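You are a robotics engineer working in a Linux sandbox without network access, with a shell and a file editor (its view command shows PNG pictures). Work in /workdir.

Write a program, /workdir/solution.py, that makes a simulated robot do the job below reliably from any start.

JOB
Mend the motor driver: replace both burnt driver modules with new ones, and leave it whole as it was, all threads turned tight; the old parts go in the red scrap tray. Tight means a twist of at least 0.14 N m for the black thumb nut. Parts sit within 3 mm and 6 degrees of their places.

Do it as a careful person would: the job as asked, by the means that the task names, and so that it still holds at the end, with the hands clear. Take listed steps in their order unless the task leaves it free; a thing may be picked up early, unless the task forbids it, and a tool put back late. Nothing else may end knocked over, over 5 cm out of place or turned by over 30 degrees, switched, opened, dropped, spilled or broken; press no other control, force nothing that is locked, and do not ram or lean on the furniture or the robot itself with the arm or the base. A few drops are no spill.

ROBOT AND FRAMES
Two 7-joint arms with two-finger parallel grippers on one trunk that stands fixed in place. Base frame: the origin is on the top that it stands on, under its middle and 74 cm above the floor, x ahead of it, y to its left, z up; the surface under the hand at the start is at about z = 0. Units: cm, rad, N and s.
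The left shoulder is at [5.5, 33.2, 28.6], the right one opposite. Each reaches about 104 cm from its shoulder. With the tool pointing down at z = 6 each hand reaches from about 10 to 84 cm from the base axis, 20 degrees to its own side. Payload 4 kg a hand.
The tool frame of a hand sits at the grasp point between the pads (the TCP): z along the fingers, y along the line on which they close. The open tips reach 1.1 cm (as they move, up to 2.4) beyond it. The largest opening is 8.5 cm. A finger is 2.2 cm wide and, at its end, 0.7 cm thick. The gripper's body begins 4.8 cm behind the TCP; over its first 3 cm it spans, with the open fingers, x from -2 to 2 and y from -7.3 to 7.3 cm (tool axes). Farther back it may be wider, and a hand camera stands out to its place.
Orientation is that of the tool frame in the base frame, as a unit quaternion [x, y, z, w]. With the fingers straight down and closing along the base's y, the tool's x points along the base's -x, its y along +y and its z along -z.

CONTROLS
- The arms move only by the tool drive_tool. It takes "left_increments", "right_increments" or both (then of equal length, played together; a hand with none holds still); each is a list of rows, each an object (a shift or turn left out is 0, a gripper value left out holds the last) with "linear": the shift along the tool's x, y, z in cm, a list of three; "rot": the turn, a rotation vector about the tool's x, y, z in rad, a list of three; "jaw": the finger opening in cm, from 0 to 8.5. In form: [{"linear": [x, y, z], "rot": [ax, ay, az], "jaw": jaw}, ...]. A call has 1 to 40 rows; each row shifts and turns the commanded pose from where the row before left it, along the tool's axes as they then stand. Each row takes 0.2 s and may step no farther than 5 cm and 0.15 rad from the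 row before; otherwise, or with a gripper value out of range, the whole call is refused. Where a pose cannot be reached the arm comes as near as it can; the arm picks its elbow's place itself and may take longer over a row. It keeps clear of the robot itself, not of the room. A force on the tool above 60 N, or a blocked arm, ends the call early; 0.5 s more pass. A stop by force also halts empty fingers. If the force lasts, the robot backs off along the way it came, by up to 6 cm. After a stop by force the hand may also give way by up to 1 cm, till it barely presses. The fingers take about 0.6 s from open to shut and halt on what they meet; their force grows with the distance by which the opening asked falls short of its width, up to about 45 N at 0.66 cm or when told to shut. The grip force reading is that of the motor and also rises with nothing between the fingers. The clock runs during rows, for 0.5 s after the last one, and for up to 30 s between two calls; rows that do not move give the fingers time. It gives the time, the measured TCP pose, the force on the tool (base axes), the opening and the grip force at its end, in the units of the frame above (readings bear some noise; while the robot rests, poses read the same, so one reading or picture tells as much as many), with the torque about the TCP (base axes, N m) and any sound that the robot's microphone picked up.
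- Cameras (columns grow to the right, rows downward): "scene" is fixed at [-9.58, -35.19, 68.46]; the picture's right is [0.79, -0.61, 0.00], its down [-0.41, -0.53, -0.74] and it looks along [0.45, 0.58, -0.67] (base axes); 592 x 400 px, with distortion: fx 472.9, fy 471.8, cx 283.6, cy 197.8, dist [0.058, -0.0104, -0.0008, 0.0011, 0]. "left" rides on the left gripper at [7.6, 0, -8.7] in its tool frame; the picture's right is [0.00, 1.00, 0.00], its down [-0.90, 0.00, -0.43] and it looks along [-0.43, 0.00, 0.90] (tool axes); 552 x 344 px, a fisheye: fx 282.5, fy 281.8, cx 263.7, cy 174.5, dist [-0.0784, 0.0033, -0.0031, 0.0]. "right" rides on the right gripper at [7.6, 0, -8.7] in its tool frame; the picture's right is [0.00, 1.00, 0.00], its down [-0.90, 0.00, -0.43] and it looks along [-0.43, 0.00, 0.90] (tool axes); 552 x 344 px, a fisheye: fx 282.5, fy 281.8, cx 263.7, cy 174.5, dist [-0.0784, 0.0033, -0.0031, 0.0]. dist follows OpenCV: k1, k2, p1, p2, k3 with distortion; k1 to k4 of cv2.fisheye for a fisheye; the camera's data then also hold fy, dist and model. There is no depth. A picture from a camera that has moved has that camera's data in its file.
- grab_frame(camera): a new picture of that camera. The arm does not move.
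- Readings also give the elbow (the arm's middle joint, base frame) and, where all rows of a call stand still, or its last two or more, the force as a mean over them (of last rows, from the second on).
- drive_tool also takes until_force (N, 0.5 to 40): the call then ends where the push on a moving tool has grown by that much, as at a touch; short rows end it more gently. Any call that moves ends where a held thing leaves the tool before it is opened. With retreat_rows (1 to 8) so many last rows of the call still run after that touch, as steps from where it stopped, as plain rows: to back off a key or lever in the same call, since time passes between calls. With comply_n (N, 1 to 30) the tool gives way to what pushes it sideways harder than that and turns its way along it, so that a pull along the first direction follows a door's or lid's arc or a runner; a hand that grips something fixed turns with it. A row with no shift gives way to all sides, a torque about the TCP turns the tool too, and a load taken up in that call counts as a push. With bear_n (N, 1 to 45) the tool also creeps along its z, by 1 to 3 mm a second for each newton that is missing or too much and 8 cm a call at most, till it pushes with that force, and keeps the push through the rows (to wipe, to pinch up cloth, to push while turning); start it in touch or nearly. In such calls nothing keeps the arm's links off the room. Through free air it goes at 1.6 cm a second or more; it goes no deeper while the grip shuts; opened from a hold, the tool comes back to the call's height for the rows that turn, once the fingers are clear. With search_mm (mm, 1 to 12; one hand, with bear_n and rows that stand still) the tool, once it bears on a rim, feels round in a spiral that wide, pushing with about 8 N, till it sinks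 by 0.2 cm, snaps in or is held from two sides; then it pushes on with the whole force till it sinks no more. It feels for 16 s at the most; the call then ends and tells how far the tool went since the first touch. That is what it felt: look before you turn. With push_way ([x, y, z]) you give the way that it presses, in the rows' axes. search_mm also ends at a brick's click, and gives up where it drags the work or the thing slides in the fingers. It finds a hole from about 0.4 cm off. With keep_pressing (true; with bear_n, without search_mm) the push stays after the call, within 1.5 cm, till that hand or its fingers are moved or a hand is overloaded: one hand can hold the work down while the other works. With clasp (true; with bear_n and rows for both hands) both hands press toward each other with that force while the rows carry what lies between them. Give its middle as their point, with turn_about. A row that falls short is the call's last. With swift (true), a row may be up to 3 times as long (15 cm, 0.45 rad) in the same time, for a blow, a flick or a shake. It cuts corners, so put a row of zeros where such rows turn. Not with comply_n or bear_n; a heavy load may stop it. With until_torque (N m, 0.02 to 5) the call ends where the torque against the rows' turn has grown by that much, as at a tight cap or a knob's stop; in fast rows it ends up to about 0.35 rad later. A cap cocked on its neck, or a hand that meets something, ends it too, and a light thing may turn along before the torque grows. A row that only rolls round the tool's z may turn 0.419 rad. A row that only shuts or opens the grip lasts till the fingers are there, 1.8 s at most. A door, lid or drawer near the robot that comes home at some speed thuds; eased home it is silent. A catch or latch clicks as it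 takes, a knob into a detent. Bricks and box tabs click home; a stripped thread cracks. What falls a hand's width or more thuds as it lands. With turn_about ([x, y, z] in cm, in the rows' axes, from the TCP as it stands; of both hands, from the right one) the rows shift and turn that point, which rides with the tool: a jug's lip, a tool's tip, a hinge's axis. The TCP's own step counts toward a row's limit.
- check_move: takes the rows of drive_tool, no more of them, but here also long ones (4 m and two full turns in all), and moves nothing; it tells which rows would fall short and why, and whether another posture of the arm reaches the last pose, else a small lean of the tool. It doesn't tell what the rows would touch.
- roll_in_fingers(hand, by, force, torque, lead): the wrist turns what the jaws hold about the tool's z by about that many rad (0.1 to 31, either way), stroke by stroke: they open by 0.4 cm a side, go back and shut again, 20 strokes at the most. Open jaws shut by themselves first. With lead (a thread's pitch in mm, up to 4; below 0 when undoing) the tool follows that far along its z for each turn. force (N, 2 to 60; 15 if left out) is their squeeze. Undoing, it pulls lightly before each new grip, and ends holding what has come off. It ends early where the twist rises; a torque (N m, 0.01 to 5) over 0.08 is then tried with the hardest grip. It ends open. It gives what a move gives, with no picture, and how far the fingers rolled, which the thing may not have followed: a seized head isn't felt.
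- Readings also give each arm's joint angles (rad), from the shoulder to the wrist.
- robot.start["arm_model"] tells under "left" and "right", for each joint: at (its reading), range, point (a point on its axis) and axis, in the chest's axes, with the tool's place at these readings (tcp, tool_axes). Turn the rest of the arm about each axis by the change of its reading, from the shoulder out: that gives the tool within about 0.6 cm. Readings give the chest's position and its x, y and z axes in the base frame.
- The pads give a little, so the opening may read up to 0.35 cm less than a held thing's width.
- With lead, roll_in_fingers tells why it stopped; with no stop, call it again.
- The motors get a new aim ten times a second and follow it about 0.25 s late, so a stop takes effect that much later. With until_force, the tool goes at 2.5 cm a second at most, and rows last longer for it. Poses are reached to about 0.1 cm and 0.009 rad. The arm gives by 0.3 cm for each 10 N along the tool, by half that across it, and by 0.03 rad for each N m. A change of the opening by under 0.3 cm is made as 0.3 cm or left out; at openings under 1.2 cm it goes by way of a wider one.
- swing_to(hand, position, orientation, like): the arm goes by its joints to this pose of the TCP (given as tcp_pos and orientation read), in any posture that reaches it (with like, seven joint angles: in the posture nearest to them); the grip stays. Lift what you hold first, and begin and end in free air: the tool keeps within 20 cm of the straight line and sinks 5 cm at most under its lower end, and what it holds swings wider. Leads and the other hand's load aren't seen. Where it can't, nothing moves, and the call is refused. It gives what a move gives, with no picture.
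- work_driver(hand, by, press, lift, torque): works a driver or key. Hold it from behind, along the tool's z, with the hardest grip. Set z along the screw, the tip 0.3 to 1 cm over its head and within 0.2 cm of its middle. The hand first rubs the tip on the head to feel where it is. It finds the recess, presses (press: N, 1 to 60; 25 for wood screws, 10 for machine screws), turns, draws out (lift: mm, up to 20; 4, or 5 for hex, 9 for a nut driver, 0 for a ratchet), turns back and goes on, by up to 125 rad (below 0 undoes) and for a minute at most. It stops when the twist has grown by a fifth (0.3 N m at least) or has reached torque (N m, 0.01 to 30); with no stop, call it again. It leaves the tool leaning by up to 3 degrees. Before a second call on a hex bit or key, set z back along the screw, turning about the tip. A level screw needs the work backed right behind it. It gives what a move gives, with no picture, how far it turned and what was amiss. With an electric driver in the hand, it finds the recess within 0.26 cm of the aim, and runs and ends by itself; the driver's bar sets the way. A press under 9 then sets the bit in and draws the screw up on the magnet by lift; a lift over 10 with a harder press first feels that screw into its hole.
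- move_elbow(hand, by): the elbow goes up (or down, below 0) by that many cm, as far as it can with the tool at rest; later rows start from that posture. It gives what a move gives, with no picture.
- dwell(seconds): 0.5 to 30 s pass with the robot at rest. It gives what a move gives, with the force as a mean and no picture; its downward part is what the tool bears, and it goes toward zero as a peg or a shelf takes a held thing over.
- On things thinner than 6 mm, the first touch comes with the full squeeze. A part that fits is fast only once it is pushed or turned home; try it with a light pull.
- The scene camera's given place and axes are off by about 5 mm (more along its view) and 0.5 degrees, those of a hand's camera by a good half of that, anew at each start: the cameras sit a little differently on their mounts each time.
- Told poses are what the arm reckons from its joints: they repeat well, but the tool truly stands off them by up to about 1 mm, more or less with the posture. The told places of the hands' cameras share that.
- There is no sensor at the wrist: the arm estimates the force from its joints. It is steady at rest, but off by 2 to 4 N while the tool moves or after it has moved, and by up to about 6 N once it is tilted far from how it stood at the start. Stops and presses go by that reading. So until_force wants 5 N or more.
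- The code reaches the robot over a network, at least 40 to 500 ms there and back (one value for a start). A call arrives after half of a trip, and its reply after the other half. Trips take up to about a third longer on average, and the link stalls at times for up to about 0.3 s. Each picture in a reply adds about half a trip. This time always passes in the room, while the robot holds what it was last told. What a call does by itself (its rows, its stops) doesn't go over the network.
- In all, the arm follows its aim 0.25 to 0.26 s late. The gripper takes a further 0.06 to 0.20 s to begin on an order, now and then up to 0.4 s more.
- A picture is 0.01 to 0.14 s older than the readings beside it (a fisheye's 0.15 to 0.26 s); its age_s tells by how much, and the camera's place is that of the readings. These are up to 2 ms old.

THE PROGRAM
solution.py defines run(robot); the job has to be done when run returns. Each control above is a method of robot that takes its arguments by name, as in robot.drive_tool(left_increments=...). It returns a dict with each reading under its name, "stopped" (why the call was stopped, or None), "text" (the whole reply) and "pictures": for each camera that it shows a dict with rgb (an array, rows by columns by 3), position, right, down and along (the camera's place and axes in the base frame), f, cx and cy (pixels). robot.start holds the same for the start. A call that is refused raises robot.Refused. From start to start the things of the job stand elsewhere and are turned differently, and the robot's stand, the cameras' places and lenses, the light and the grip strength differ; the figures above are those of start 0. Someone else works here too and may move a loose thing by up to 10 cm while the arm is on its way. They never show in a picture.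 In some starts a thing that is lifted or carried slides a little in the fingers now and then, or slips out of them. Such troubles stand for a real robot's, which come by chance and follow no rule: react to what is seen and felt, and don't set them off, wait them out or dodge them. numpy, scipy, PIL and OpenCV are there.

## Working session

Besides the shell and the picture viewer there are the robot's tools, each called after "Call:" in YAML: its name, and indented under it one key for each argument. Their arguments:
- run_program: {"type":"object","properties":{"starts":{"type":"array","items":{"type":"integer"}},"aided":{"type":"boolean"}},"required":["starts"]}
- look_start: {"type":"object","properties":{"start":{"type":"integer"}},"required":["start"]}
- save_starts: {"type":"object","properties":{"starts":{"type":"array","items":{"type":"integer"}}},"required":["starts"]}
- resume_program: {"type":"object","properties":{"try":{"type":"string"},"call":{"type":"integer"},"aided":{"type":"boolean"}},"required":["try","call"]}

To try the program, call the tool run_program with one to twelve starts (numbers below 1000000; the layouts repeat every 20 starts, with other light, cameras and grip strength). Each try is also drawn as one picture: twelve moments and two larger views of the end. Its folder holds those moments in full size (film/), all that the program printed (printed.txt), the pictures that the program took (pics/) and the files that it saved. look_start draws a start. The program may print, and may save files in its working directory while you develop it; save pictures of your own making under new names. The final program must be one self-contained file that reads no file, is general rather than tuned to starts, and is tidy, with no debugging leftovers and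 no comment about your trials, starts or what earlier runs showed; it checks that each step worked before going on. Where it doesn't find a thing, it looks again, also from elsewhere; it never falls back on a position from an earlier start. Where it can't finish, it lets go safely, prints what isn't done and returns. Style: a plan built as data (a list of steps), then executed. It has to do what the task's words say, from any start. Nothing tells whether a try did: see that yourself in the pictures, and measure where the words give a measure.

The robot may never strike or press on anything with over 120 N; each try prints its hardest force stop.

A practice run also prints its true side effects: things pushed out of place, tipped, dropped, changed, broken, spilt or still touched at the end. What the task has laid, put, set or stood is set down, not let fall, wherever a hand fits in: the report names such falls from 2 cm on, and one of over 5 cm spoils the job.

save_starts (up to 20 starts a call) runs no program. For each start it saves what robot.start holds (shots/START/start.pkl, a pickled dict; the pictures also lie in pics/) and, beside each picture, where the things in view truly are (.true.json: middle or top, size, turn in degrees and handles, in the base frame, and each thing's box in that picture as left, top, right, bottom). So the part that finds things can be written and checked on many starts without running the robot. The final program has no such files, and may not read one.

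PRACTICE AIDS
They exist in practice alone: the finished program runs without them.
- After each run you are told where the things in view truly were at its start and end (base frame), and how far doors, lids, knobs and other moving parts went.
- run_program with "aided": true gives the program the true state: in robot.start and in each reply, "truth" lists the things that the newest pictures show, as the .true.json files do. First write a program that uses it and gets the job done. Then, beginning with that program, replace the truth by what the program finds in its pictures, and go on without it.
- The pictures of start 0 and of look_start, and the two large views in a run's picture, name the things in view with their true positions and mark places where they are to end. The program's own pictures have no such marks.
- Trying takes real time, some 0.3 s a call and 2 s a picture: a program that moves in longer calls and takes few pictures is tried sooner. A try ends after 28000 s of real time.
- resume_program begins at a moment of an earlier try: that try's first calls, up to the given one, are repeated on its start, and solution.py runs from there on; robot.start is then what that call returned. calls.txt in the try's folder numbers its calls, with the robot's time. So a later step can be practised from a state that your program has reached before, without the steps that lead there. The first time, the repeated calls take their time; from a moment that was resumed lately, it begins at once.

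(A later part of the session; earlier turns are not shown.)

```bash
cd /workdir && cat src/a_head.py src/b_view.py src/c_edges.py
```

```text
"""Mend the motor driver: open it, swap the burnt modules, close it and tighten its nuts.

Lengths are in cm, forces in N. A pose is a pair (place, axes) in the base frame.
"""
import time
from collections import namedtuple
from itertools import chain, product

import cv2
import numpy as np
from scipy.optimize import least_squares
from scipy.spatial.transform import Rotation

X, Y, Z = np.eye(3)


class Trouble(Exception):
    """A step did not work."""


# ---------------------------------------------------------------- geometry

def unit(v):
    return np.asarray(v, float) / (np.linalg.norm(v) + 1e-12)


def turn(vector):
    return Rotation.from_rotvec(vector).as_matrix()


def about(axis, degrees):
    return turn(unit(axis) * np.radians(degrees))


def down(yaw):
    """Tool axes with the fingers down; the hand camera stands out opposite to `yaw`."""
    return about(Z, yaw) @ np.diag([-1.0, 1.0, -1.0])


def heading(v):
    return np.degrees(np.arctan2(v[1], v[0]))


def wrap(degrees, period=360):
    return (degrees + period / 2) % period - period / 2


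def angle(a, b):
    return np.degrees(np.arctan2(np.linalg.norm(np.cross(a, b)), np.dot(a, b)))


def flat(v):
    return np.array([v[0], v[1], 0.0])


def apart(a, b):
    """Distance of two places, seen from above."""
    return np.hypot(a[0] - b[0], a[1] - b[1])


def inside(frame, half, points):
    """Which points lie within these half sizes (two or three) of a frame's origin."""
    return (np.abs(frame.inverse()(points)[..., :len(half)]) < half).all(axis=-1)


def swing_twist(start, end):
    """Split the turn between two tool frames into a tilt of z and a roll about it."""
    tilt = unit(np.cross(start[:, 2], end[:, 2])) * np.radians(angle(start[:, 2], end[:, 2]))
    rest = (turn(tilt) @ start).T @ end
    return tilt, np.arctan2(rest[1, 0], rest[0, 0])


class Pose:
    """A frame: its origin and its axes (as columns)."""

    def __init__(self, place, axes=np.eye(3)):
        self.place, self.axes = np.array(place, float), axes

    def __call__(self, points):
        return np.asarray(points, float) @ self.axes.T + self.place

    def __matmul__(self, other):
        return Pose(self(other.place), self.axes @ other.axes)

    def inverse(self):
        return Pose(-self.place @ self.axes, self.axes.T)

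    def nudged(self, step):
        """Shifted by step[:3] and turned by step[3:] about its own origin, in base axes."""
        return Pose(self.place + step[:3], turn(step[3:]) @ self.axes)

    def raised(self, by):
        return Pose(self.place + Z * by, self.axes)

    def at(self, z):
        return self.raised(z - self.place[2])

    @property
    def yaw(self):
        return heading(self.axes[:, 0])

    @property
    def tilt(self):
        return angle(self.axes[:, 2], Z)


# ---------------------------------------------------------------- pictures

class View:
    """A picture and where it was taken; `mount` corrects the told place of the camera."""

    def __init__(self, picture, mount=np.zeros(6)):
        self.picture = picture
        self.rgb = picture['rgb'].astype(np.float32)
        self.focal = np.array([picture['f'], picture.get('fy', picture['f'])])
        self.middle = np.array([picture['cx'], picture['cy']])
        self.told = Pose(picture['position'], np.array([picture[k] for k in ('right', 'down', 'along')]).T)
        self.remount(mount)

    def remount(self, mount):
        self.camera = self.told @ Pose(mount[:3], turn(mount[3:]))

    def bend(self, off_axis):
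        """Distance from the picture's middle, in focal lengths, of a ray at this angle."""
        k = self.picture['dist']
        if len(k) == 4:
            return off_axis * np.polyval([*k[::-1], 1], off_axis ** 2)
        r = np.tan(np.minimum(off_axis, 1.0))
        return r * np.polyval([k[1], k[0], 1], r ** 2)

    def project(self, points):
        local = self.camera.inverse()(points)
        r = np.linalg.norm(local[..., :2], axis=-1, keepdims=True) + 1e-9
        return self.middle + self.focal * local[..., :2] / r * self.bend(np.arctan2(r, local[..., 2:]))

    def hide(self, corners):
        """Black out the convex solid with these corners."""
        points = corners[:, None, None] + (corners[:, None] - corners[:, None, None]) * np.linspace(0, 1, 7)[:, None]
        cv2.fillConvexPoly(self.rgb, cv2.convexHull(np.int32(self.project(points).reshape(-1, 2))), (0, 0, 0))

    def sample(self, image, pixels):
        pixels = pixels.astype(np.float32)
        return cv2.remap(image, pixels[..., 0], pixels[..., 1], cv2.INTER_LINEAR)

    def level(self, z, cell):
        """A square grid of places at height z, around what the camera looks at."""
        ahead = 0 if len(self.picture['dist']) == 4 else 45
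        corner = self.camera.place[:2] + unit(self.camera.axes[:2, 2]) * ahead - 45
        xs, ys = np.meshgrid(*(np.arange(c, c + 90, cell) for c in corner))
        return np.dstack([xs, ys, np.full_like(xs, z)])

    def patches(self, mask, z, gap=0.2, cell=0.1):
        """The mask's patches as they would lie at height z: (pose, length, width, area) of each."""
        places = self.level(z, cell)
        plan = self.sample(np.uint8(mask), self.project(places))
        plan = cv2.morphologyEx(plan, cv2.MORPH_CLOSE, disc(gap / cell))
        found = []
        for outline in cv2.findContours(plan, cv2.RETR_EXTERNAL, cv2.CHAIN_APPROX_SIMPLE)[0]:
            middle, (a, b), degrees = cv2.minAreaRect(outline)
            pose = Pose(places[0, 0] + flat(middle) * cell, about(Z, wrap(degrees + 90 * (a > b), 180)))
            found.append((pose, max(a, b) * cell, min(a, b) * cell, cv2.contourArea(outline) * cell ** 2))
        return found


def disc(width):
    size = int(width) // 2 * 2 + 1
    return cv2.getStructuringElement(cv2.MORPH_ELLIPSE, (size, size))


def ramp(value, low, high):
    return np.clip((value - low) / (high - low), 0, 1)


# ---------------------------------------------------------------- plates, by their edges

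# The ways in which a fit may move a thing: rows of (shift, turn) in base axes.
ANY_WAY = np.eye(6)
SLIDE, SLIDE_AND_RISE = ANY_WAY[[0, 1, 5]], ANY_WAY[[0, 1, 2, 5]]


class Edges:
    """For marks on a thing (point, normal): where the image falls most steeply along each normal."""

    def __init__(self, view, image, pose, marks, reach):
        points, normals = (np.array(a, float) for a in zip(*marks))
        offsets = np.arange(-reach, reach + 0.01, 0.02)
        pixels = view.project(pose(points[:, None] + normals[:, None] * offsets[:, None]))
        fall = -np.gradient(cv2.GaussianBlur(view.sample(image, pixels), (0, 0), 2.5, sigmaY=0.01), axis=1)
        best, steepest = fall.argmax(axis=1), fall.max(axis=1)
        inside = ((pixels > 2) & (pixels < np.array(image.shape[::-1]) - 3)).all(axis=(1, 2))
        clear = inside & (best > 0) & (best < len(offsets) - 1) & (steepest > max(0.6, 0.2 * np.median(steepest)))
        tangent = view.project(pose(points + 0.05 * np.cross(Z, normals))) - view.project(pose(points))
        across = tangent[:, ::-1] * [1, -1]
        across *= 2 * reach / (across * (pixels[:, -1] - pixels[:, 0])).sum(axis=1, keepdims=True)
        self.view, self.points, self.across = view, points[clear], across[clear]
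        self.pixels = pixels[np.arange(len(best)), best][clear]
        self.in_sight = max(inside.sum(), len(marks) * 0.7)

    def gaps(self, pose):
        return ((self.view.project(pose(self.points)) - self.pixels) * self.across).sum(axis=1)

    def share(self, pose):
        return (np.abs(self.gaps(pose)) < 0.08).sum() / self.in_sight


def fit_edges(view, image, pose, marks, reaches, free):
    """Move a pose till its marks lie on edges of the image; also gives the share that do."""
    for reach in reaches:
        edges = Edges(view, image, pose, marks, reach)
        step = least_squares(lambda v: np.r_[edges.gaps(pose.nudged(v @ free)), 0.03 * v],
                             np.zeros(len(free)), loss='cauchy', f_scale=reach / 5, max_nfev=15).x
        pose = pose.nudged(step @ free)
    return pose, edges.share(pose)


def spokes(count):
    return [about(Z, 360 * k / count) @ X for k in range(count)]


class Plate:
    """A plate that sits on the two studs. Its origin is the middle of its top, its y runs along it."""
    HALF_X, HALF_Y = 2.2, 8.6
    name, thickness, top, piled = '', 0, 0, 0   # `top` on the studs, `piled` when set aside
    repeat = 0 * X                              # the step by which its pattern repeats

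    def rim(self, view, pose):
        """Marks on those sides of the top under which no wall shows."""
        eye = pose.inverse()(view.camera.place)
        marks = [([s * self.HALF_X, y, 0], s * X) for s in (-1, 1) for y in np.linspace(-8, 8, 33)]
        marks += [([x, s * self.HALF_Y, 0], s * Y) for s in (-1, 1) for x in np.linspace(-1.9, 1.9, 20)]
        return [(point, normal) for point, normal in marks if (eye - point) @ normal < 0.3]

    def image(self, view):
        return view.rgb.mean(axis=2)

    def fit(self, view, guess, free, doubt=0.75):
        """Fit the plate from several places within `doubt` of the guess, then try the next repeats of its pattern."""
        def best_of(starts):
            return max((fit_edges(view, image, start, marks, (0.34, 0.34, 0.25, 0.16), free) for start in starts),
                       key=lambda fit: fit[1])

        image, marks = self.image(view), self.marks(view, guess)
        shifts = np.arange(-doubt, doubt + 0.1, 0.25)
        starts = [guess.nudged(np.array([x, y, z, 0, 0, 0])) for x in shifts for y in shifts
                  for z in (shifts[::3] if free[:, 2].any() else [0])]
        pose, share = best_of(sorted(starts, key=lambda start: -Edges(view, image, start, marks, 0.25).share(start))[:8])
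        while True:
            hopped, better = best_of(pose @ Pose(count * self.repeat) for count in (-2, -1, 1, 2))
            if better <= share:
                return pose, share
            pose, share = hopped, better

    def spot(self, view, levels, allowed=lambda places: places[..., 0] > 0, cell=0.25):
        """Where on these levels, among the allowed places, the view looks most like this plate, and how much."""
        grid, feature, spots = np.dstack(np.meshgrid(*[np.arange(-40, 41) * cell] * 2)), self.feature(view), []
        for z in levels:
            places = view.level(z, cell)
            plan, middles = view.sample(feature, view.project(places)), places[40:-40, 40:-40]
            mask = np.uint8(allowed(middles))
            for yaw in range(-90, 90, 3):
                pattern = self.pattern(*np.abs(grid @ about(Z, yaw)[:2, :2]).transpose(2, 0, 1)).astype(np.float32)
                pattern = np.where(pattern > 0, pattern / pattern[pattern > 0].sum(), -pattern / pattern[pattern < 0].sum())
                _, score, _, best = cv2.minMaxLoc(cv2.matchTemplate(plan, pattern, cv2.TM_CCORR), mask)
                spots.append((Pose(middles[best[::-1]], about(Z, yaw)), score))
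        return max(spots, key=lambda spot: spot[1])


class Guard(Plate):
    name, thickness, top, piled = 'fan guard', 0.9, 7.5, 1.9
    repeat = 0.72 * Y
    SLOTS = np.arange(-9, 10) * repeat[1]

    def image(self, view):
        return 2 * view.rgb[..., 0] - view.rgb[..., 2]

    def marks(self, view, pose):
        return (self.rim(view, pose) + [([s * 1.75, y, 0], -s * X) for y in self.SLOTS for s in (-1, 1)]
                + [([x, y + s * 0.19, 0], -s * Y) for y in self.SLOTS for s in (-1, 1) for x in (-1.1, 0, 1.1)])

    def feature(self, view):
        r, g, b = cv2.split(view.rgb)
        yellow = (r > 70) & (b < 0.55 * g) & (g > 0.55 * r) & (g < 0.95 * r)
        return cv2.morphologyEx(yellow.astype(np.float32), cv2.MORPH_CLOSE, disc(9))

    def pattern(self, x, y):
        return 2 * ((x < 2.3) & (y < 8.7)) - 1 * ((x < 3.8) & (y < 9.7))


class Fan(Plate):
    name, thickness, top, piled = 'fan block', 1.2, 6.6, 3.1
    repeat = 4.575 * Y

    def marks(self, view, pose):
        return [(count * self.repeat + 0.68 * spoke, spoke) for count in (-1, 0, 1) for spoke in spokes(20)]

    def feature(self, view):
        return ramp(view.rgb.min(axis=2), 40, 110)

    def pattern(self, x, y):
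        from_hub = np.hypot(x, np.minimum(y, np.abs(y - self.repeat[1])))
        return 1 * (from_hub < 0.55) - 1 * ((from_hub > 1) & (x < 2) & (y < 7))


class Sink(Plate):
    name, thickness, top, piled = 'heat sink', 1.8, 5.4, 4.9
    repeat = 0.5275 * X
    FINS = np.arange(-4, 5) * repeat[0]

    def marks(self, view, pose):
        return ([([x + s * 0.1, y, 0], s * X) for x in self.FINS for s in (-1, 1) for y in (-6, -3, 3, 6)]
                + [([x + 0.26, s * 6.98, 0], -s * Y) for x in self.FINS[:-1] for s in (-1, 1)] * 3 + self.rim(view, pose)[::2])

    def feature(self, view):
        grey = view.rgb.min(axis=2)
        return ramp(cv2.blur(np.abs(grey - cv2.GaussianBlur(grey, (0, 0), 3)), (5, 5)), 4, 16)

    def pattern(self, x, y):
        return 2 * ((x < 2.3) & (y < 7.1)) - 1 * ((x < 3.8) & (y < 8.6))


GUARD, FAN, SINK = Guard(), Fan(), Sink()


def fit_mount(views, poses):
    """The camera's true seat on the hand: the one with which all views agree on the guard's pose."""
    start = Pose([*poses[0].place[:2], GUARD.top], about(Z, poses[0].yaw))
    numbers = np.zeros(9)

    def guard(numbers):
        for view in views:
            view.remount(numbers[:6])
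        return start.nudged(numbers[6:] @ SLIDE)

    def gaps(numbers):
        pose = guard(numbers)
        return np.concatenate([seen.gaps(pose) for seen in edges])

    for softness in (0.3, 0.05, 0.03):
        edges = [Edges(view, GUARD.image(view), pose, GUARD.marks(view, pose), 0.2) for view, pose in zip(views, poses)]
        numbers = least_squares(gaps, numbers, loss='soft_l1', f_scale=softness, x_scale='jac').x
        poses = [guard(numbers)] * len(views)
    return numbers[:6], poses[0], min(seen.share(poses[0]) for seen in edges)
```

```bash
cd /workdir && cat src/d_solids.py src/f_arm.py
```

```text
# ---------------------------------------------------------------- small parts, by drawing and comparing

# A part is drawn in three looks: its own colour, pale and dark. Black faces are dark unless they face the light above.
BODY, PALE, DARK, VAGUE, BLACK = (255, 0, 0), (0, 255, 0), (0, 0, 255), (110, 0, 0), None


class Prism:
    """A convex upright solid: an outline between two heights, and how its top and the rest look."""

    def __init__(self, outline, low, high, top, rest):
        n = len(outline)
        self.corners = np.array([[x, y, z] for z in (low, high) for x, y in outline])
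        self.faces = [list(range(n, 2 * n)), list(range(n - 1, -1, -1))]
        self.faces += [[i, (i + 1) % n, (i + 1) % n + n, i + n] for i in range(n)]
        self.looks = [top] + [rest] * (n + 1)
        a, b, c = (self.corners[[face[k] for face in self.faces]] for k in range(3))
        self.anchors, self.normals, self.levels = a, np.array([unit(n) for n in np.cross(b - a, c - b)]), (low, high)


def box(half_x, half_y, low, high, top, rest, y=0.0):
    return Prism([(-half_x, y - half_y), (half_x, y - half_y), (half_x, y + half_y), (-half_x, y + half_y)],
                 low, high, top, rest)


def drum(radius, low, high):
    return Prism([radius * spoke[:2] for spoke in spokes(24)], low, high, BLACK, BLACK)


class Window:
    """The part of a view around some points, to compare with drawings of a solid."""
    FINE = 4

    def __init__(self, view, points, radius, looks):
        around = np.reshape(points, (-1, 1, 3)) + radius * np.vstack([view.camera.axes.T[:2], -view.camera.axes.T[:2]])
        pixels = view.project(around).reshape(-1, 2)
        size = np.array(view.rgb.shape[1::-1])
        self.view = view
        self.low = np.clip(pixels.min(axis=0), 0, size - 8).astype(int)
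        high = np.clip(pixels.max(axis=0), self.low + 8, size).astype(int)
        self.seen = looks(view.rgb)[self.low[1]:high[1], self.low[0]:high[0]]

    def draw(self, solid, poses):
        height, width = self.seen.shape[:2]
        canvas = np.zeros((height * self.FINE, width * self.FINE, 3), np.uint8)
        for pose in poses:
            eye = pose.inverse()(self.view.camera.place)
            for prism in sorted(solid, key=lambda p: -abs(np.clip(eye[2], *p.levels) - eye[2])):
                pixels = (self.view.project(pose(prism.corners)) - self.low + 0.5) * self.FINE - 0.5
                facing = ((eye - prism.anchors) * prism.normals).sum(axis=1) > 0
                for k in np.flatnonzero(facing):
                    upward = ramp(prism.normals[k] @ pose.axes[2], 0, 1)
                    look = prism.looks[k] or (255, 255 * (upward > 0.9) * 1.0, 255 * (upward < 0.4) * 1.0)
                    cv2.fillConvexPoly(canvas, np.int32(pixels[prism.faces[k]] * 16), look, shift=4)
        return cv2.GaussianBlur(cv2.resize(canvas, (width, height), interpolation=cv2.INTER_AREA) / 255, (0, 0), 0.8)

    def misses(self, solid, poses):
        """The drawing must cover what surely has the part's colour, and have each look only where that may be."""
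        drawn = self.draw(solid, poses)
        wrong = drawn * (1 - self.seen[..., 1:]) * [1, 0.7, 0.7]
        wrong[..., 0] -= (1 - drawn[..., 0]) * self.seen[..., 0]
        return wrong.ravel()


def mismatch(windows, solid, poses):
    """How badly the drawings fit: 0 is exact, 1 is no better than drawing nothing."""
    wrong = sum((window.misses(solid, poses) ** 2).sum() for window in windows)
    return wrong / (sum((window.seen[..., :2].mean(axis=2) ** 2).sum() for window in windows) + 1)


def fit_solid(windows, solid, pose, free, seats=(Pose([0, 0, 0]),), behind=(), rounds=8):
    """Move a pose, with a solid at each of its seats, till the drawings match the windows.

    `behind` holds the poses of like solids that stay where they are."""
    def scene(pose):
        return [*behind, *(pose @ seat for seat in seats)]

    def misses(numbers):
        return np.concatenate([window.misses(solid, scene(pose.nudged(numbers @ free))) for window in windows])

    lever = 1 + max(np.linalg.norm(seat.place[:2]) for seat in seats)
    probes = np.diag([0.05 if way[:3].any() else 0.05 / lever for way in free])
    for _ in range(rounds):
        slopes = np.array([misses(probe) - misses(-probe) for probe in probes]) / 2
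        step = np.linalg.solve(slopes @ slopes.T + 0.01 * np.eye(len(free)), -slopes @ misses(0 * probes[0]))
        pose = pose.nudged(np.clip(step, -4, 4) @ probes @ free)
        if np.abs(step).max() < 0.1:
            break
    return pose, mismatch(windows, solid, scene(pose))


def module_looks(rgb):
    """How surely and how possibly red, how pale blue and how dark each pixel is."""
    r, g, b = cv2.split(rgb)
    red = ramp((r - np.maximum(g, b)) / (r + 40), 0.05, 0.3) * ramp(r, 50, 90) * (1 - ramp((g - b) / (r + 40), 0.15, 0.3))
    pale = ramp(cv2.GaussianBlur(g, (0, 0), 1), 70, 100) * ramp((b - r) / (b + 1), 0.1, 0.22)
    red = np.minimum(cv2.morphologyEx(red, cv2.MORPH_CLOSE, disc(5)), 1 - pale)
    return np.dstack([red, red, pale, 1 - ramp(rgb.max(axis=2), 80, 120)])


def burnt_looks(rgb):
    """A burnt module is dark brown or black; its edge and its shiny faces may lie next to that."""
    r, g, b = cv2.split(cv2.GaussianBlur(rgb, (0, 0), 0.8))
    brown = (r < 110) & (r - g > 0.14 * (r + 10)) & (r - g < 0.5 * (r + 10))
    black = (np.maximum(r, g) < 42) & (np.maximum(g, b) < r + 12)
    surely = cv2.morphologyEx(cv2.morphologyEx(np.float32(brown | black), cv2.MORPH_CLOSE, disc(7)), cv2.MORPH_OPEN, disc(7))
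    possibly = np.maximum(surely, cv2.dilate(surely, disc(15)) * ((r > np.maximum(g, b) - 6) & (r - g < 45) & (b < 85)))
    return np.dstack([surely, *[cv2.morphologyEx(possibly, cv2.MORPH_CLOSE, disc(5))] * 3])


def grey_ground(rgb):
    """The large stretches of plain light grey."""
    level = rgb.mean(axis=2)
    grey = (np.ptp(rgb, axis=2) < 0.2 * level) & (level > 70)
    _, labels, stats, _ = cv2.connectedComponentsWithStats(np.uint8(grey))
    return grey & (stats[labels, cv2.CC_STAT_AREA] > 2000)


def black_looks(rgb):
    """A black part may shine, but it lacks the colour of the ground around it; on grey ground it is darker."""
    ground = cv2.medianBlur(rgb.astype(np.uint8), 101) + np.float32(1)
    hue = ground - ground.mean(axis=2, keepdims=True)
    rgb, colour = cv2.GaussianBlur(rgb, (0, 0), 0.8), (hue ** 2).sum(axis=2) + 1
    brightness, coloured = rgb.sum(axis=2) / ground.sum(axis=2), ramp(np.sqrt(colour) / ground.sum(axis=2), 0.05, 0.07)
    hueless = (1 - ramp((rgb * hue).sum(axis=2) / colour, 0.3, 0.6)) * (1 - ramp(brightness, 1.3, 1.5)) * ~grey_ground(rgb)
    dark, dim = 1 - ramp(brightness, 0.15, 0.35), 1 - ramp(brightness, 0.6, 0.85)
    possibly = (coloured * hueless + (1 - coloured) * dim) * (1 - module_looks(rgb)[..., 0])
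    possibly = cv2.morphologyEx(np.float32(possibly), cv2.MORPH_OPEN, disc(9))
    dark = np.maximum(dark, coloured)
    return np.dstack([np.minimum(possibly, dark), possibly, np.maximum(ramp(brightness, 0.08, 0.22), coloured), dark])


# A way to hold a part: the line on which the fingers close, its width there, the middle and half length
# of the strip that they touch, how far their tips may pass that middle, and the side that must be up, if any.
Hold = namedtuple('Hold', 'axis width middle half depth up', defaults=[0 * Z])


class Kind:
    """A kind of small part: its shape, how it looks, how it can lie, how it is held, and how aslant it can be picked."""

    def __init__(self, name, solid, looks, rests, fitting_holds, other_holds=(), lean=0):
        self.name, self.solid, self.looks, self.rests, self.lean = name, solid, looks, rests, lean
        self.fitting_holds, self.holds = fitting_holds, [*other_holds, *fitting_holds]
        self.corners = np.vstack([prism.corners for prism in solid])
        self.radius = np.linalg.norm(self.corners, axis=1).max()

    def lowest(self, pose):
        return pose(self.corners)[:, 2].min()

    def spots(self, view):
        """Where things of this colour and size show, if they lie on the bench."""
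        mask = cv2.morphologyEx(np.uint8(self.looks(view.rgb)[..., :2].mean(axis=2) > 0.45), cv2.MORPH_OPEN, disc(3))
        return [pose.place for pose, length, width, area in view.patches(mask, 1.6) if length < 5.5 and width > 0.7 and area > 1]

    def fit(self, views, guess, free, behind=()):
        windows = [Window(view, guess.place, self.radius + 0.35, self.looks) for view in views]
        return fit_solid(windows, self.solid, guess, free, behind=behind)

    def fit_resting(self, views, place, floors, again=True):
        """Find which way the part lies on one of these levels: try each of its ways of resting at each heading."""
        def gap(pose):
            return min((floor - self.lowest(pose) for floor in floors), key=abs)

        windows, fits = [Window(view, place, self.radius + 0.6, self.looks) for view in views], []
        for rest in self.rests:
            lift = gap(Pose(place, rest))
            starts = [Pose(place + Z * lift * (abs(lift) < 0.6), about(Z, yaw) @ rest) for yaw in range(0, 360, 20)]
            starts.sort(key=lambda pose: mismatch(windows, self.solid, [pose]))
            fits += [fit_solid(windows, self.solid, pose, SLIDE_AND_RISE) for pose in starts[:4]]
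        pose, wrong = min(fits, key=lambda fit: fit[1] + 0.02 * (fit[0].tilt > 10) + 0.2 * ramp(abs(gap(fit[0])), 0.1, 0.5))
        if again and 0.13 < wrong < 0.7:
            return self.fit_resting(views, pose.place, floors, False)
        return pose.raised(gap(pose)) if abs(gap(pose)) < 0.25 else pose, wrong


def module_solid(plug, pad, pad_sides):
    """A module's origin is the middle of its board; its label points along -y."""
    return [box(0.95, 0.3, -1.08, -0.08, plug, plug), box(1.05, 1.4, -0.08, 0.08, BODY, BODY),
            box(0.63, 0.63, 0.08, 0.55, pad, pad_sides, y=0.2)]


MODULE_RESTS = [about(X, a) for a in (0, 42, -42, 180)] + [about(Y, a) for a in (84, -84)]
BY_ENDS, BY_SIDES = Hold(Y, 2.8, 0 * Z, 0.9 * X, 0.85), Hold(X, 2.1, 0 * Z, 0.9 * Y, 1.0)
BY_PAD = [Hold(axis, 1.26, np.array([0, 0.2, 0.35]), 0.6 * along, 0.2, Z) for axis, along in ((X, Y), (Y, X))]
BY_HEAD = [Hold(spoke, 1.9, 0.3 * Z, 0.3 * Z, 1.0) for spoke in spokes(8)[:4]]
BY_NECK = [Hold(spoke, 1.0, -0.4 * Z, 0.3 * Z, 0.15, -Z) for spoke in spokes(8)[:4]]
NEW = Kind('new module', module_solid(DARK, PALE, VAGUE), module_looks, MODULE_RESTS, [BY_ENDS], [BY_SIDES, *BY_PAD], 42)
BURNT = Kind('burnt module', module_solid(BODY, BODY, BODY), burnt_looks, MODULE_RESTS, [BY_ENDS, BY_SIDES])
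NUT = Kind('nut', [drum(0.5, -0.7, 0), drum(0.93, 0, 0.62)], black_looks, [about(X, a) for a in (0, 90, 180)],
           BY_HEAD, BY_NECK, 18)


def meeting(eyes, spots):
    """Where two lines of sight come closest, and how close."""
    ways = np.array(spots) - eyes
    reaches = np.linalg.lstsq((ways * [[1], [-1]]).T, eyes[1] - eyes[0], rcond=None)[0]
    first, second = eyes + ways * reaches[:, None]
    return (first + second) / 2, np.linalg.norm(first - second)


# ---------------------------------------------------------------- arms

TIP = 2.3          # how far the nearly shut fingertips reach beyond the TCP
FINGER_HALF, FINGER_THICK = 1.1, 0.7
COLUMNS = [(0, 0), (5.5, 33.2), (5.5, -33.2)]   # where the robot stands on the bench


class Chain:
    """An arm's joints, to choose postures that keep the elbow near the robot."""

    def __init__(self, start, hand):
        model = start['arm_model'][hand]
        chest = Pose(start['chest position'], np.array(start['chest axes']).T)
        self.side = 1 if hand == 'left' else -1
        self.at, self.range, self.points = np.array(model['at']), np.array(model['range']), chest(model['point'])
        self.axes = np.array([unit(chest.axes @ axis) for axis in model['axis']])
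        self.tool = chest @ Pose(model['tcp'], np.array(model['tool_axes']).T)

    def forward(self, joints):
        """The tool's pose, and a point and the axis of each joint."""
        frame, points, axes = Pose([0, 0, 0]), [], []
        for point, axis, turned in zip(self.points, self.axes, turn(self.axes * (joints - self.at)[:, None])):
            points.append(frame(point))
            axes.append(frame.axes @ axis)
            frame = frame @ Pose(point - turned @ point, turned)
        return frame @ self.tool, np.array(points), np.array(axes)

    def swivel(self, joints):
        """How far the elbow leans outward from straight above the line from shoulder to wrist."""
        points = self.forward(joints)[1]
        line, elbow = unit(points[5] - points[1]), points[3] - points[1]
        up = unit(Z - line * line[2])
        return np.arctan2(self.side * elbow @ np.cross(up, line), elbow @ up)

    def solve(self, joints, goal, swivel=None):
        joints = np.array(joints, float)
        for _ in range(60):
            tool, points, axes = self.forward(joints)
            slopes = np.vstack([np.cross(axes, tool.place - points).T / 40, axes.T])
            error = np.r_[(goal.place - tool.place) / 40, Rotation.from_matrix(goal.axes @ tool.axes.T).as_rotvec()]
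            if swivel is not None:
                now = self.swivel(joints)
                row = [(self.swivel(joints + 1e-4 * way) - now) / 1e-4 for way in np.eye(7)[:4]]
                slopes, error = np.vstack([slopes, row + [0, 0, 0]]), np.r_[error, swivel - now]
            if np.abs(error).max() < 1e-3:
                return joints
            step = slopes.T @ np.linalg.solve(slopes @ slopes.T + 1e-4 * np.eye(len(error)), error)
            joints += step * min(1, 0.3 / np.abs(step).max())
        return None

    def posture(self, goal, swivel):
        """Joint angles for a tool pose with the elbow up, or None."""
        wrist = goal([0, 0, -31]) - self.points[1]
        lean = -np.sign(swivel) * 0.6
        joints = np.array([lean - self.side * np.arctan2(wrist[1], wrist[0]), 0.5, lean, 1.9, 0, 0.8, 0])
        joints[6] = self.side * swing_twist(self.forward(joints)[0].axes, goal.axes)[1]
        joints = self.solve(joints, goal, np.radians(swivel))
        if joints is None:
            return None
        joints[6] = wrap(joints[6], 2 * np.pi)
        return joints if ((joints > self.range[:, 0] + 0.03) & (joints < self.range[:, 1] - 0.03)).all() else None

    def route(self, start, end):
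        """Postures between two others, so close together that the tool keeps to a straight line."""
        first, last = self.forward(start)[0], self.forward(end)[0]
        for count in range(1 + int(abs(end[6] - start[6]) / 2.4), 9):
            way = [start]
            for part in np.arange(1, count) / count:
                joints = start + (end - start) * part
                axes = self.forward(joints)[0].axes
                pointing = unit(first.axes[:, 2] * (1 - part) + last.axes[:, 2] * part)
                goal = Pose(first.place * (1 - part) + last.place * part, turn(np.cross(axes[:, 2], pointing)) @ axes)
                solved = self.solve(joints, goal)
                way.append(joints if solved is None else solved)
            way.append(end)
            places = [self.forward(joints)[0].place for joints in way]
            bulges = [self.forward((a + b) / 2)[0].place - (p + q) / 2
                      for a, b, p, q in zip(way, way[1:], places, places[1:])]
            if np.linalg.norm(bulges, axis=1).max() < 0.7:
                break
        return way[1:-1]


def roll_rows(radians):
    count = 1 + int(abs(radians) / 0.41)
    return [{'rot': [0, 0, radians / count]}] * count


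class Arm:
    """One arm with its gripper and camera. `aim` is the pose last commanded, `tool` the one measured."""

    def __init__(self, robot, hand):
        self.robot, self.hand = robot, hand
        self.chain = Chain(robot.start, hand)
        self.mount = np.zeros(6)
        self.reply = robot.start
        self.aim = self.tool
        self.holds = None      # width of what is held
        self.parted = None     # where it last parted from a thing against the plan

    def reading(self, name):
        return np.array(self.reply[f'{self.hand}_{name}'], float)

    @property
    def tool(self):
        return Pose(self.reading('tcp_pos'), Rotation.from_quat(self.reading('orientation')).as_matrix())

    @property
    def width(self):
        return float(self.reading('grip_width'))

    def note(self, reply):
        """Take in a reply; the fingers go on shutting if what they held is gone."""
        self.reply = reply
        if self.holds and self.width < self.holds - 0.5:
            self.holds, self.aim, self.parted = None, self.tool, self.tool.place
            raise Trouble('it slipped out of the fingers')

    def look(self):
        time.sleep(0.3)
        return View(self.robot.grab_frame(camera=self.hand)['pictures'][self.hand], self.mount)

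    def drive(self, rows, **options):
        """Play rows; gives the reason if they were stopped."""
        for first in range(0, len(rows), 40):
            self.note(self.robot.drive_tool(**{f'{self.hand}_increments': rows[first:first + 40]}, **options))
            if self.reply['stopped']:
                break
        for row in rows:
            self.aim = self.aim @ Pose(row.get('linear', [0, 0, 0]), turn(row.get('rot', [0, 0, 0])))
        if self.reply['stopped'] or 'bear_n' in options:
            self.aim = self.tool
        return self.reply['stopped']

    def glide(self, goal, step=3.0, **options):
        """Go to a pose in a straight line; gives the reason if it was stopped."""
        tilt, twist = swing_twist(self.aim.axes, goal.axes)
        shift = goal.place - self.aim.place
        count = int(np.ceil(max(1, np.linalg.norm(shift) / step, (np.linalg.norm(tilt) + abs(twist)) / 0.14)))
        frames = [turn(tilt * k / count) @ self.aim.axes @ turn(Z * twist * k / count) for k in range(count + 1)]
        return self.drive([{'linear': (shift @ a / count).tolist(), 'rot': Rotation.from_matrix(a.T @ b).as_rotvec().tolist()}
                           for a, b in zip(frames, frames[1:])], **options)

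    def shift(self, by, step=3.0, **options):
        return self.glide(Pose(self.aim.place + by, self.aim.axes), step, **options)

    def rise(self, z, step=3.0):
        if self.aim.place[2] < z:
            self.shift(Z * (z - self.aim.place[2]), step)

    def jaw(self, opening):
        self.holds = None
        self.drive([{'jaw': float(opening)}])

    def grip(self, width):
        self.jaw(max(0, width - 1))
        if abs(self.width - width) > 0.35:
            self.jaw(width + 1)
            raise Trouble('the grip missed')
        self.holds = width

    def roll(self, **options):
        self.reply = self.robot.roll_in_fingers(hand=self.hand, **options)
        self.aim = self.tool
        return self.reply['stopped'] or ''

    def strain(self, goal, swivel=-20):
        """How far the wrist is rolled from its middle at a pose; infinite where it is out of reach."""
        joints = self.chain.posture(goal, swivel)
        if joints is None or min(apart(goal([7.6, 0, -8.7]), column) for column in COLUMNS) < 11:
            return np.inf
        return abs(joints[6])

    def travel(self, goal, swivel=-20, wrist=None):
        """Go through free air to a pose, with the elbow at that swivel. `wrist` sets the last joint instead of the roll."""
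        postures = (self.chain.posture(goal, swivel + change) for change in (0, -12, 12, -24, 24))
        end = next((joints for joints in postures if joints is not None), None)
        if end is None:
            raise Trouble(f'the {self.hand} hand cannot reach {np.round(goal.place)}')
        if wrist is not None:
            goal = goal @ Pose([0, 0, 0], turn(Z * self.chain.side * (wrist - end[6])))
            end[6] = wrist
        stops = [(self.chain.forward(joints)[0], joints) for joints in self.chain.route(self.reading('joint angles'), end)]
        for pose, joints in stops + [(goal, end)]:
            try:
                self.note(self.robot.swing_to(hand=self.hand, position=pose.place.tolist(), like=joints.tolist(),
                                              orientation=Rotation.from_matrix(pose.axes).as_quat().tolist()))
                self.aim = self.tool if self.reply['stopped'] else pose
            except self.robot.Refused:
                print('swing refused', pose.place, joints, __import__('sys').exc_info()[1])  #dev
                self.glide(pose)
        if np.linalg.norm(self.tool.place - goal.place) > 1 or np.abs(self.tool.axes - goal.axes).max() > 0.1:
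            self.aim = self.tool
            raise Trouble(f'the {self.hand} hand was stopped on its way to {np.round(goal.place)}')

    def views(self, stations):
        """Look from one station after the other, leaving out those that the empty hand does not get to."""
        for station in stations:
            try:
                self.travel(station)
            except Trouble:
                continue
            yield self.look()
```

```bash
cd /workdir && sed -n 1,400p src/g_job.py
```

```text
# ---------------------------------------------------------------- the job

# Places are in the frame of the chassis: its middle at table height, y along its studs.
CRUISE, CARRY = 11.6, 13.0         # TCP heights at which the fingers, and what they hold, clear everything
BOARD_TOP, MAT_TOP = 1.0, 1.2
STUD_Y, STUD_TOP = 7.8, 8.3
NUT_STARTED, NUT_DOWN = 8.7, 8.2   # heights of a nut's middle on the first thread, and on the guard
SOCKETS = (4.5, 1.5, -1.5, -4.5)
SEATED, PAD_TOP = 3.08, 3.66       # heights of a seated module's origin and top
# What stands on the chassis, as (x, y, top, half x, half y): terminals, sockets, capacitors, studs and their feet.
FITTINGS = [(3.95, 0, 2.85, 0.45, 5.8), *((0, y, 2.9, 0.5, 1.05) for y in SOCKETS)]
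FITTINGS += [(x, end * y, top, half, half) for end in (-1, 1)
             for x, y, top, half in ((-3.55, 7.05, 3.1, 0.5), (0, STUD_Y, STUD_TOP, 0.2), (0, STUD_Y, 3.6, 0.5))]
TRAY = (4.7, 5.7)                  # half sizes of the scrap tray
HOLDERS = [(-7.5, -15.7), (-7.5, -21.7)]
PILE = (9.3, 2.0)
NUT_SPOTS = {-1: (7.0, 15.0), 1: (3.0, 15.0)}
TURNING_SPOT = (-9.3, -7.0)
LOOKOUTS = [(-8, -19), (-8, -4), (-10, -32), (2, -16), (-14, -14), (2, 0), (0, 14), (-10, 12)]
FEELING = [0 * X] + [radius * spoke for radius in (0.14, 0.28) for spoke in spokes(6)]


def seat(y):
    return Pose([0, y, SEATED], about(Z, -90))


class Job:
    def __init__(self, robot):
        self.robot = robot
        self.left, self.right = Arm(robot, 'left'), Arm(robot, 'right')
        self.site = None       # pose of the chassis, which has some play in its nest
        self.board = None      # the same frame, fixed to the board that carries the nest
        self.tray = None
        self.scrap = 0 * X     # where the last burnt module was put
        self.plates = {}       # where each plate was last seen or put
        self.nuts = {}         # the same for each nut that has been laid aside
        self.burnt = []        # sockets of the burnt modules
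        self.sound = []        # sockets that hold a sound module
        self.pulled = []       # sockets whose burnt module is out
        self.others = []       # places of dark parts that are not the one looked for
        self.hint = None       # where the part in work was last seen or held

    def over(self, x, y, z=CRUISE, yaw=180):
        return self.site @ Pose([x, y, z], down(yaw))

    def stud(self, end):
        return self.site([0, end * STUD_Y, NUT_STARTED])

    def filled(self):
        return [y for y in SOCKETS if y in self.sound or y not in self.pulled]

    def in_reach(self, places):
        """Which places lie in the work area, this side of the leaflet."""
        return inside(self.site @ Pose([-6, -6.5, 4.5]), (19, 34.5, 5.5), places)

    # ------------------------------------------------------------ handling

    def take(self, arm, grip, opening, width):
        """Come down the last bit to a grip and shut the fingers on that width."""
        arm.jaw(opening)
        arm.glide(grip @ Pose([0, 0, -2.2]))
        arm.glide(grip, 0.45, until_force=12)
        if (grip.place - arm.tool.place) @ grip.axes[:, 2] > 0.35:
            raise Trouble('the fingers met something')
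        arm.grip(width)

    def set_down(self, arm, pose):
        """Lower what is held till it stands, at about this pose of the tool, and let go."""
        arm.glide(pose.raised(1.3))
        arm.shift(-Z * 4.0, 0.2, until_force=7)
        arm.jaw(arm.holds + 1.1)

    def let_go(self):
        """Put down what is held, and take both hands up and apart."""
        for arm in (self.left, self.right):
            arm.drive([{}])
            arm.aim = arm.tool
            if arm.holds:
                arm.shift(-Z * arm.tool.place[2], 0.3, until_force=7)
                arm.parted = arm.tool.place
            if arm.holds or (arm.width > 1 and arm.reading('grip_force') > 10):
                arm.jaw(min(8.5, arm.width + 1))
            if arm.parted is not None:
                self.hint, arm.parted = arm.parted, None
            arm.rise(CARRY)
        if self.site is not None:
            self.park_right()

    def blocks(self):
        """What stands on the bench: the middle of each top, and its half sizes."""
        blocks = [(self.board @ Pose([0, 2, BOARD_TOP]), (12, 28)), (self.board @ Pose([0, 20, MAT_TOP]), (10, 9))]
        blocks += [(self.board @ Pose([x, y, 1.7]), (0.7, 1.3)) for x, y in HOLDERS] + [(self.site.at(2.0), (5.6, 10))]
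        blocks += [(self.site @ Pose(fitting[:3]), fitting[3:]) for fitting in FITTINGS]
        blocks += [(self.site @ Pose([0, y, PAD_TOP]), (1.4, 1.05)) for y in self.filled()]
        blocks += [(self.tray.at(2.9), TRAY)] if self.tray else []
        blocks += [(Pose(nut).raised(0.65), (0.95, 0.95)) for nut in self.others]
        return blocks + [(pose, (Plate.HALF_X, Plate.HALF_Y)) for pose in self.plates.values()]

    def floors(self, place):
        """The levels on which a part can lie at a place."""
        levels = [0]
        for top, half in sorted(self.blocks(), key=lambda block: block[0].place[2]):
            outside = (np.abs(top.inverse()(place)[:2]) - half).max()
            if outside < 1:
                levels = (levels if outside > -1 else []) + [top.place[2]]
        return levels

    def room(self, grip, opening):
        """How far the open fingers at a grip stay from the bench and from what stands on it."""
        outline = [(opening / 2, TIP), (opening / 2 + FINGER_THICK, TIP), (opening / 2 + 2, TIP - 4)]
        points = grip([[x, side * y, z] for x in np.linspace(-1, 1, 5) * FINGER_HALF for y, z in outline for side in (-1, 1)])
        clear = points[:, 2]
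        for top, half in self.blocks():
            local = top.inverse()(points)
            clear = np.minimum(clear, np.maximum(local[:, 2], (np.abs(local[:, :2]) - half).max(axis=1)))
        return clear.min()

    # ------------------------------------------------------------ loose small parts

    def is_loose(self, kind, place):
        """Tells a loose part from what belongs where it is."""
        fixtures = [self.site([0, y, 0]) for y in self.filled() if place[2] < 5]
        if kind is not NEW:
            fixtures += [self.board([*holder, 0]) for holder in HOLDERS] + [self.stud(-1), self.stud(1)] + self.others
        in_tray = self.tray and inside(self.tray, TRAY, place)
        return self.in_reach(place) and not in_tray and all(apart(place, fixture) > 1.2 for fixture in fixtures)

    def loose_views(self, kind, stations):
        """Views in which the tray and the fitted modules, which are as red as a new module, are blacked out."""
        for view in self.left.views(stations):
            if kind is NEW:
                view.hide(self.tray(box(4.75, 5.75, 1, 2.9, BODY, BODY).corners))
                for each in self.seats():
                    view.hide((self.site @ each)(1.1 * NEW.corners))
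            yield view

    def match(self, kind, views, near):
        """The pose of the part that two views show near a place, or None."""
        spots = [[spot for spot in kind.spots(view) if apart(spot, near) < 10] for view in views]
        meetings = [meeting(np.array([view.camera.place for view in views]), pair) for pair in product(*spots)]
        places = [place for group in ([place for place, gap in meetings if gap < 0.8], spots[0] + spots[1])
                  for place in sorted(group, key=lambda place: apart(place, near))
                  if apart(place, near) < 5 and self.is_loose(kind, place)]
        for place in places[:3]:
            pose, wrong = kind.fit_resting(views, place, self.floors(place))
            print(kind.name, place, pose.place, pose.yaw, pose.tilt, kind.lowest(pose), wrong)  #dev
            if wrong < 0.4 and self.is_loose(kind, pose.place):
                return pose
        return None

    def off_the_shelf(self, station):
        """The station, drawn back from the low shelf that hangs beyond the mat."""
        x, y, _ = self.board.inverse()(station.place)
        return Pose(station.place - Y * max(0, y - 23) * (x > 1), station.axes)

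    def measure(self, kind, near):
        """Look at a place from two or three sides; gives the pose of the part that lies there, or None."""
        side, views = np.sign(near[1] - self.site.place[1]), []
        stations = [Pose(near, down(180 - 65 * way)).at(CRUISE) @ Pose(X * 7 * abs(way)) for way in (0, side, -side)]
        for view in self.loose_views(kind, map(self.off_the_shelf, stations)):
            for other in views:
                pose = self.match(kind, [other, view], near)
                if pose is not None:
                    return pose
            views.append(view)
        return None

    def find(self, kind, *hints):
        """The pose of a loose part: it is looked for at the hinted places, then ever farther over the bench."""
        def places():
            known = [hint for hint in hints if hint is not None]
            yield from known
            start = (known + [self.site([*LOOKOUTS[0], 0]) + 6 * Y])[0]
            stations = sorted((self.over(x, y, 18) for x, y in LOOKOUTS), key=lambda station: apart(station.place, start))
            for view in self.loose_views(kind, stations):
                spots = [spot for spot in kind.spots(view) if self.is_loose(kind, spot)]
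                yield from sorted(spots, key=lambda spot: apart(spot, start))

        self.left.jaw(8.5)
        tried = []
        for place in places():
            if all(apart(place, other) > 2 for other in tried) and self.left.strain(Pose(place, down(180)).at(CRUISE)) < 3:
                tried.append(place)
                pose = self.measure(kind, place)
                if pose is not None:
                    self.hint = pose.place
                    return pose
        raise Trouble(f'the {kind.name} was not found')

    def ways_to_hold(self, part, holds):
        """Each hold that closes on a level line, with the upright tool's axes for it."""
        lines = [(hold, part.axes @ hold.axis) for hold in holds if (part.axes @ hold.up)[2] >= 0.65 * hold.up.any()]
        return [(hold, down(heading(line) + side)) for hold, line in lines for side in (90, -90) if abs(line[2]) < 0.2]

    def plan_grip(self, kind, part, hold, upright, leans=(0, 0)):
        """The best grip with the tool at the first lean, if the part is to be set down at the second; and its worth."""
        axes = upright @ about(Y, leans[0])
        touched = part(hold.middle + np.linspace(-1, 1, 11)[:, None] * hold.half)
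        later = axes @ about(Y, -leans[1]) @ -Z
        floor = (part(kind.corners) @ later).min()

        def worth(grip):
            x, _, z = grip.inverse()(touched).T
            cover = ramp(FINGER_HALF - np.abs(x), -0.1, 0.2) * ramp(TIP - z, 0, 0.85)
            tips = grip([[-FINGER_HALF, 0, TIP], [FINGER_HALF, 0, TIP]])
            clear = min(self.room(grip, hold.width + 0.8), (tips @ later).min() - floor)
            return cover.mean() - 10 * max(0, 0.15 - clear) - 0.1 * abs(x.mean())

        grip = max((Pose(part(hold.middle), axes) @ Pose([x, 0, hold.depth - less - TIP])
                    for x in np.linspace(-0.6, 0.6, 9) for less in np.arange(0, 1.2, 0.05)), key=worth)
        return grip, worth(grip) - 0.02 * self.left.strain(grip @ Pose([0, 0, -4.5])) ** 2

    def pick(self, kind, part, hold, grip):
        """Pick a part up, looking once more on the way; gives its pose in the tool."""
        arm, held, near = self.left, grip.inverse() @ part, grip @ Pose([0, 0, -4.5])
        arm.travel(near.at(max(CRUISE, near.place[2])))
        arm.jaw(hold.width + 0.8)
        arm.glide(near)
        seen, wrong = kind.fit([arm.look()], part, SLIDE)
        print('again', seen.place, seen.yaw, wrong)  #dev
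        if wrong > 0.9 or apart(seen.place, part.place) > 0.6:
            raise Trouble(f'the {kind.name} is no longer where it was')
        self.take(arm, seen @ held.inverse() if wrong < 0.3 else grip, hold.width + 0.8, hold.width)
        return held

    def rearrange(self, kind, part):
        """Carry a part to a free spot, turning it toward upright by leaning the hand away from the chassis."""
        arm, spot, up = self.left, self.board([*TURNING_SPOT, BOARD_TOP]), part.axes[:, 2]
        plans = []
        for hold, upright in self.ways_to_hold(part, kind.holds):
            tilt = np.degrees(np.arctan2(up @ upright[:, 0], up[2]))
            ready = apart(part.place, spot) < 2 and upright[:, 0] @ self.board.axes[:, 1] < -0.95 and not -150 < tilt < 50
            if ready:
                lean = min(kind.lean, 0.4 * abs(tilt))
                leans, yaw = (-lean, min(60, abs(tilt) - lean)), 270
            elif abs(tilt) < 50:
                leans, yaw = (0, tilt), 270 if tilt > 0 else 90
            else:
                leans, yaw = (0, 0), 90 if tilt > 0 else 270
            grip, worth = self.plan_grip(kind, part, hold, upright, leans)
            plans.append((worth * (1.5 if hold is BY_SIDES else 1) + ready, hold, grip, down(yaw) @ about(Y, leans[1])))
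            print('  option', hold.width, tilt, leans, (grip.inverse() @ part).place, worth)  #dev
        _, hold, grip, axes = max(plans, key=lambda plan: plan[0])
        held = self.pick(kind, part, hold, grip)
        end = Pose([0, 0, 0], self.board.axes @ axes)
        end = Pose(spot - flat(end(held.place)) - Z * kind.lowest(end @ held), end.axes)
        height = 9 if self.site.inverse()(part.place)[0] < -7 else CARRY
        arm.rise(height)
        arm.travel(end.at(height))
        self.set_down(arm, end)
        self.hint = spot
        arm.glide(arm.aim @ Pose([0, 0, -3.5]))
        arm.rise(CRUISE)

    def fetch(self, kind, *hints):
        """Find a part and pick it up, upright and held as it is fitted; gives its pose in the tool."""
        for _ in range(7):
            part = self.find(kind, *hints)
            if part.tilt < 10:
                (grip, worth), hold = max(((self.plan_grip(kind, part, hold, upright), hold)
                                           for hold, upright in self.ways_to_hold(part, kind.fitting_holds)),
                                          key=lambda plan: plan[0][1])
                print('  grip', (grip.inverse() @ part).place, worth)  #dev
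                if worth > 0.35:
                    return self.pick(kind, part, hold, grip)
            self.rearrange(kind, part)
            hints = [self.hint]
        raise Trouble(f'the {kind.name} could not be stood upright')

    # ------------------------------------------------------------ getting ready

    def find_driver(self):
        views = [View(picture) for picture in self.robot.start['pictures'].values()]
        for y in (15, 0, -15, 30):
            pose, score = max((GUARD.spot(view, [GUARD.top]) for view in views), key=lambda spot: spot[1])
            if score > 0.75:
                self.site = pose.at(0)
                return
            self.left.travel(Pose([28, y, 22], about(Y, -20) @ down(180)))
            views = [self.left.look()]
        raise Trouble('no yellow fan guard is in sight')

    def park_right(self):
        self.right.rise(CRUISE)
        self.right.travel(Pose([30, -50, 19], down(0)), 20, wrist=0)

    def clear_the_way(self):
        x, y, _ = self.site.place
        here = self.right.tool.place
        self.right.travel(Pose([min(here[0], x), here[1], 21], down(0)), -5, wrist=0)
        self.park_right()
        here = self.left.tool.place
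        self.left.travel(Pose([min(here[0], x), min(here[1], y + 12), 21], down(180)))

    def calibrate(self):
        """Look at the guard from four sides, to place it and to learn how the camera sits on the hand."""
        views, poses = [], []
        for x, y, z, yaw in ((0, 0, 16, 270), (0, 0, 16, 180), (0, 0, 16, 90), (-1, -16, 20, 180)):
            self.left.travel(self.over(x, y, z, yaw))
            views.append(self.left.look())
            guess, score = GUARD.spot(views[-1], [GUARD.top])
            if score < 0.6:
                raise Trouble('the fan guard is out of sight')
            poses.append(GUARD.fit(views[-1], guess, SLIDE_AND_RISE)[0])
            self.site = guess.at(0)
        mount, guard, share = fit_mount(views, poses)
        print('mount', mount, guard.place, guard.yaw, share)  #dev
        if share < 0.65:
            raise Trouble('the views of the fan guard do not agree')
        self.left.mount, self.site, self.board = mount, guard.at(0), guard.at(0)
        self.plates = {plate.name: guard.at(plate.top) for plate in (GUARD, FAN, SINK)}

    # ------------------------------------------------------------ nuts

    def follow_guard(self, view):
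        """Place the closed chassis anew by the guard that lies on it."""
        guard, share = GUARD.fit(view, self.site.at(GUARD.top), SLIDE, 0.25)
        print('guard', guard.place, guard.yaw, share)  #dev
        if share > 0.6:
            self.site = guard.at(0)

    def wind(self, wrist):
        """Roll the open hand round a nut to this wrist angle: near the wrist's stops the elbow swings wide."""
        self.left.jaw(2.7)
        self.left.drive(roll_rows(wrist - self.left.reading('joint angles')[6]))

    def screw(self, strokes):
        """Turn a nut on, stroke by stroke; tells whether the twist rose."""
        for _ in range(strokes):
            self.wind(-1.1)
            if 'twist' in self.left.roll(by=2.1, force=30, lead=0.8, torque=0.22):
                return True
        return False

    def spin(self, pairs, way):
        """Turn a free-running nut by pairs of 2 rad strokes, following its thread."""
        self.wind(0.6 if way < 0 else -1.1)
        stroke = [{'jaw': 1.0}, *roll_rows(2 * way), {'jaw': 2.7}, *roll_rows(-2 * way), {'linear': [0, 0, 0.025 * way]}]
        for _ in range(pairs):
            self.left.drive(2 * stroke)

    def feel_stud(self, end):
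        """Touch a stud from above with the shut fingers; gives how far the nut on it stands over the guard, or None."""
        arm = self.left
        arm.rise(CARRY)
        arm.travel(self.over(0, end * STUD_Y, CARRY, 90), -10)
        self.follow_guard(arm.look())
        arm.jaw(0)
        arm.glide(self.over(0, end * STUD_Y, STUD_TOP + TIP + 0.2, 90), 0.15, until_force=6)
        high = arm.tool.place[2] - TIP - 0.8 - NUT_DOWN
        print('nut top', high)  #dev
        arm.rise(CARRY)
        return high if high > -0.25 else None

    def unscrew(self, end, high):
        """Undo a nut; ends holding it, and gives its pose in the tool."""
        arm = self.left
        self.take(arm, self.over(0, end * STUD_Y, 10.15, 90), 3.0, 1.95)
        if high < 0.15:
            self.spin(8, -1)
        if not any('come off' in arm.roll(by=-15, force=30, lead=-1.0) for _ in range(5)):
            raise Trouble('the nut does not come off')
        self.hint = self.stud(end)
        arm.grip(1.9)
        return Pose([0, 0, arm.tool.place[2] - NUT_STARTED - 0.05])

    def take_off_nut(self, end):
        """Bring a nut to its spot on the mat, from its stud or from wherever it has got to."""
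        arm, spot = self.left, self.board([*NUT_SPOTS[end], MAT_TOP + 0.7])
        self.others = [place for other, place in self.nuts.items() if other != end]
        high = self.feel_stud(end)
        held = self.fetch(NUT, self.hint, spot) if high is None else self.unscrew(end, high)
        arm.rise(CARRY)
        arm.look()  #dev
        arm.travel(self.over(*NUT_SPOTS[end], CARRY))
        self.set_down(arm, Pose(spot, arm.aim.axes) @ Pose(-held.place))
        arm.rise(CRUISE)
        self.nuts[end] = self.find(NUT, spot).place

    def start_nut(self, end):
        """Set a nut on its stud: there it sinks lower than where it stands on the stud's end."""
        arm = self.left
        self.others = [place for other, place in self.nuts.items() if other != end]
        held = self.fetch(NUT, self.hint, self.nuts[end])
        del self.nuts[end]
        arm.rise(CARRY)
        arm.travel(self.over(0, end * STUD_Y, CARRY))
        self.follow_guard(arm.look())
        on_end = NUT_STARTED + 0.33 + held.place[2]
        for offset in [0 * X, 0.45 * Y] + FEELING:
            above = self.over(*(end * STUD_Y * Y + offset)[:2], 0) @ Pose(-flat(held.place))
            arm.glide(above.at(on_end + 1.0), 1.0)
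            arm.shift(-Z * 1.6, 0.15, until_force=6)
            print('nut down', offset, arm.tool.place[2] - held.place[2])  #dev
            if arm.tool.place[2] < on_end - 0.19:
                arm.jaw(2.7)
                arm.glide(above.at(NUT_STARTED + 1.75))
                return
```

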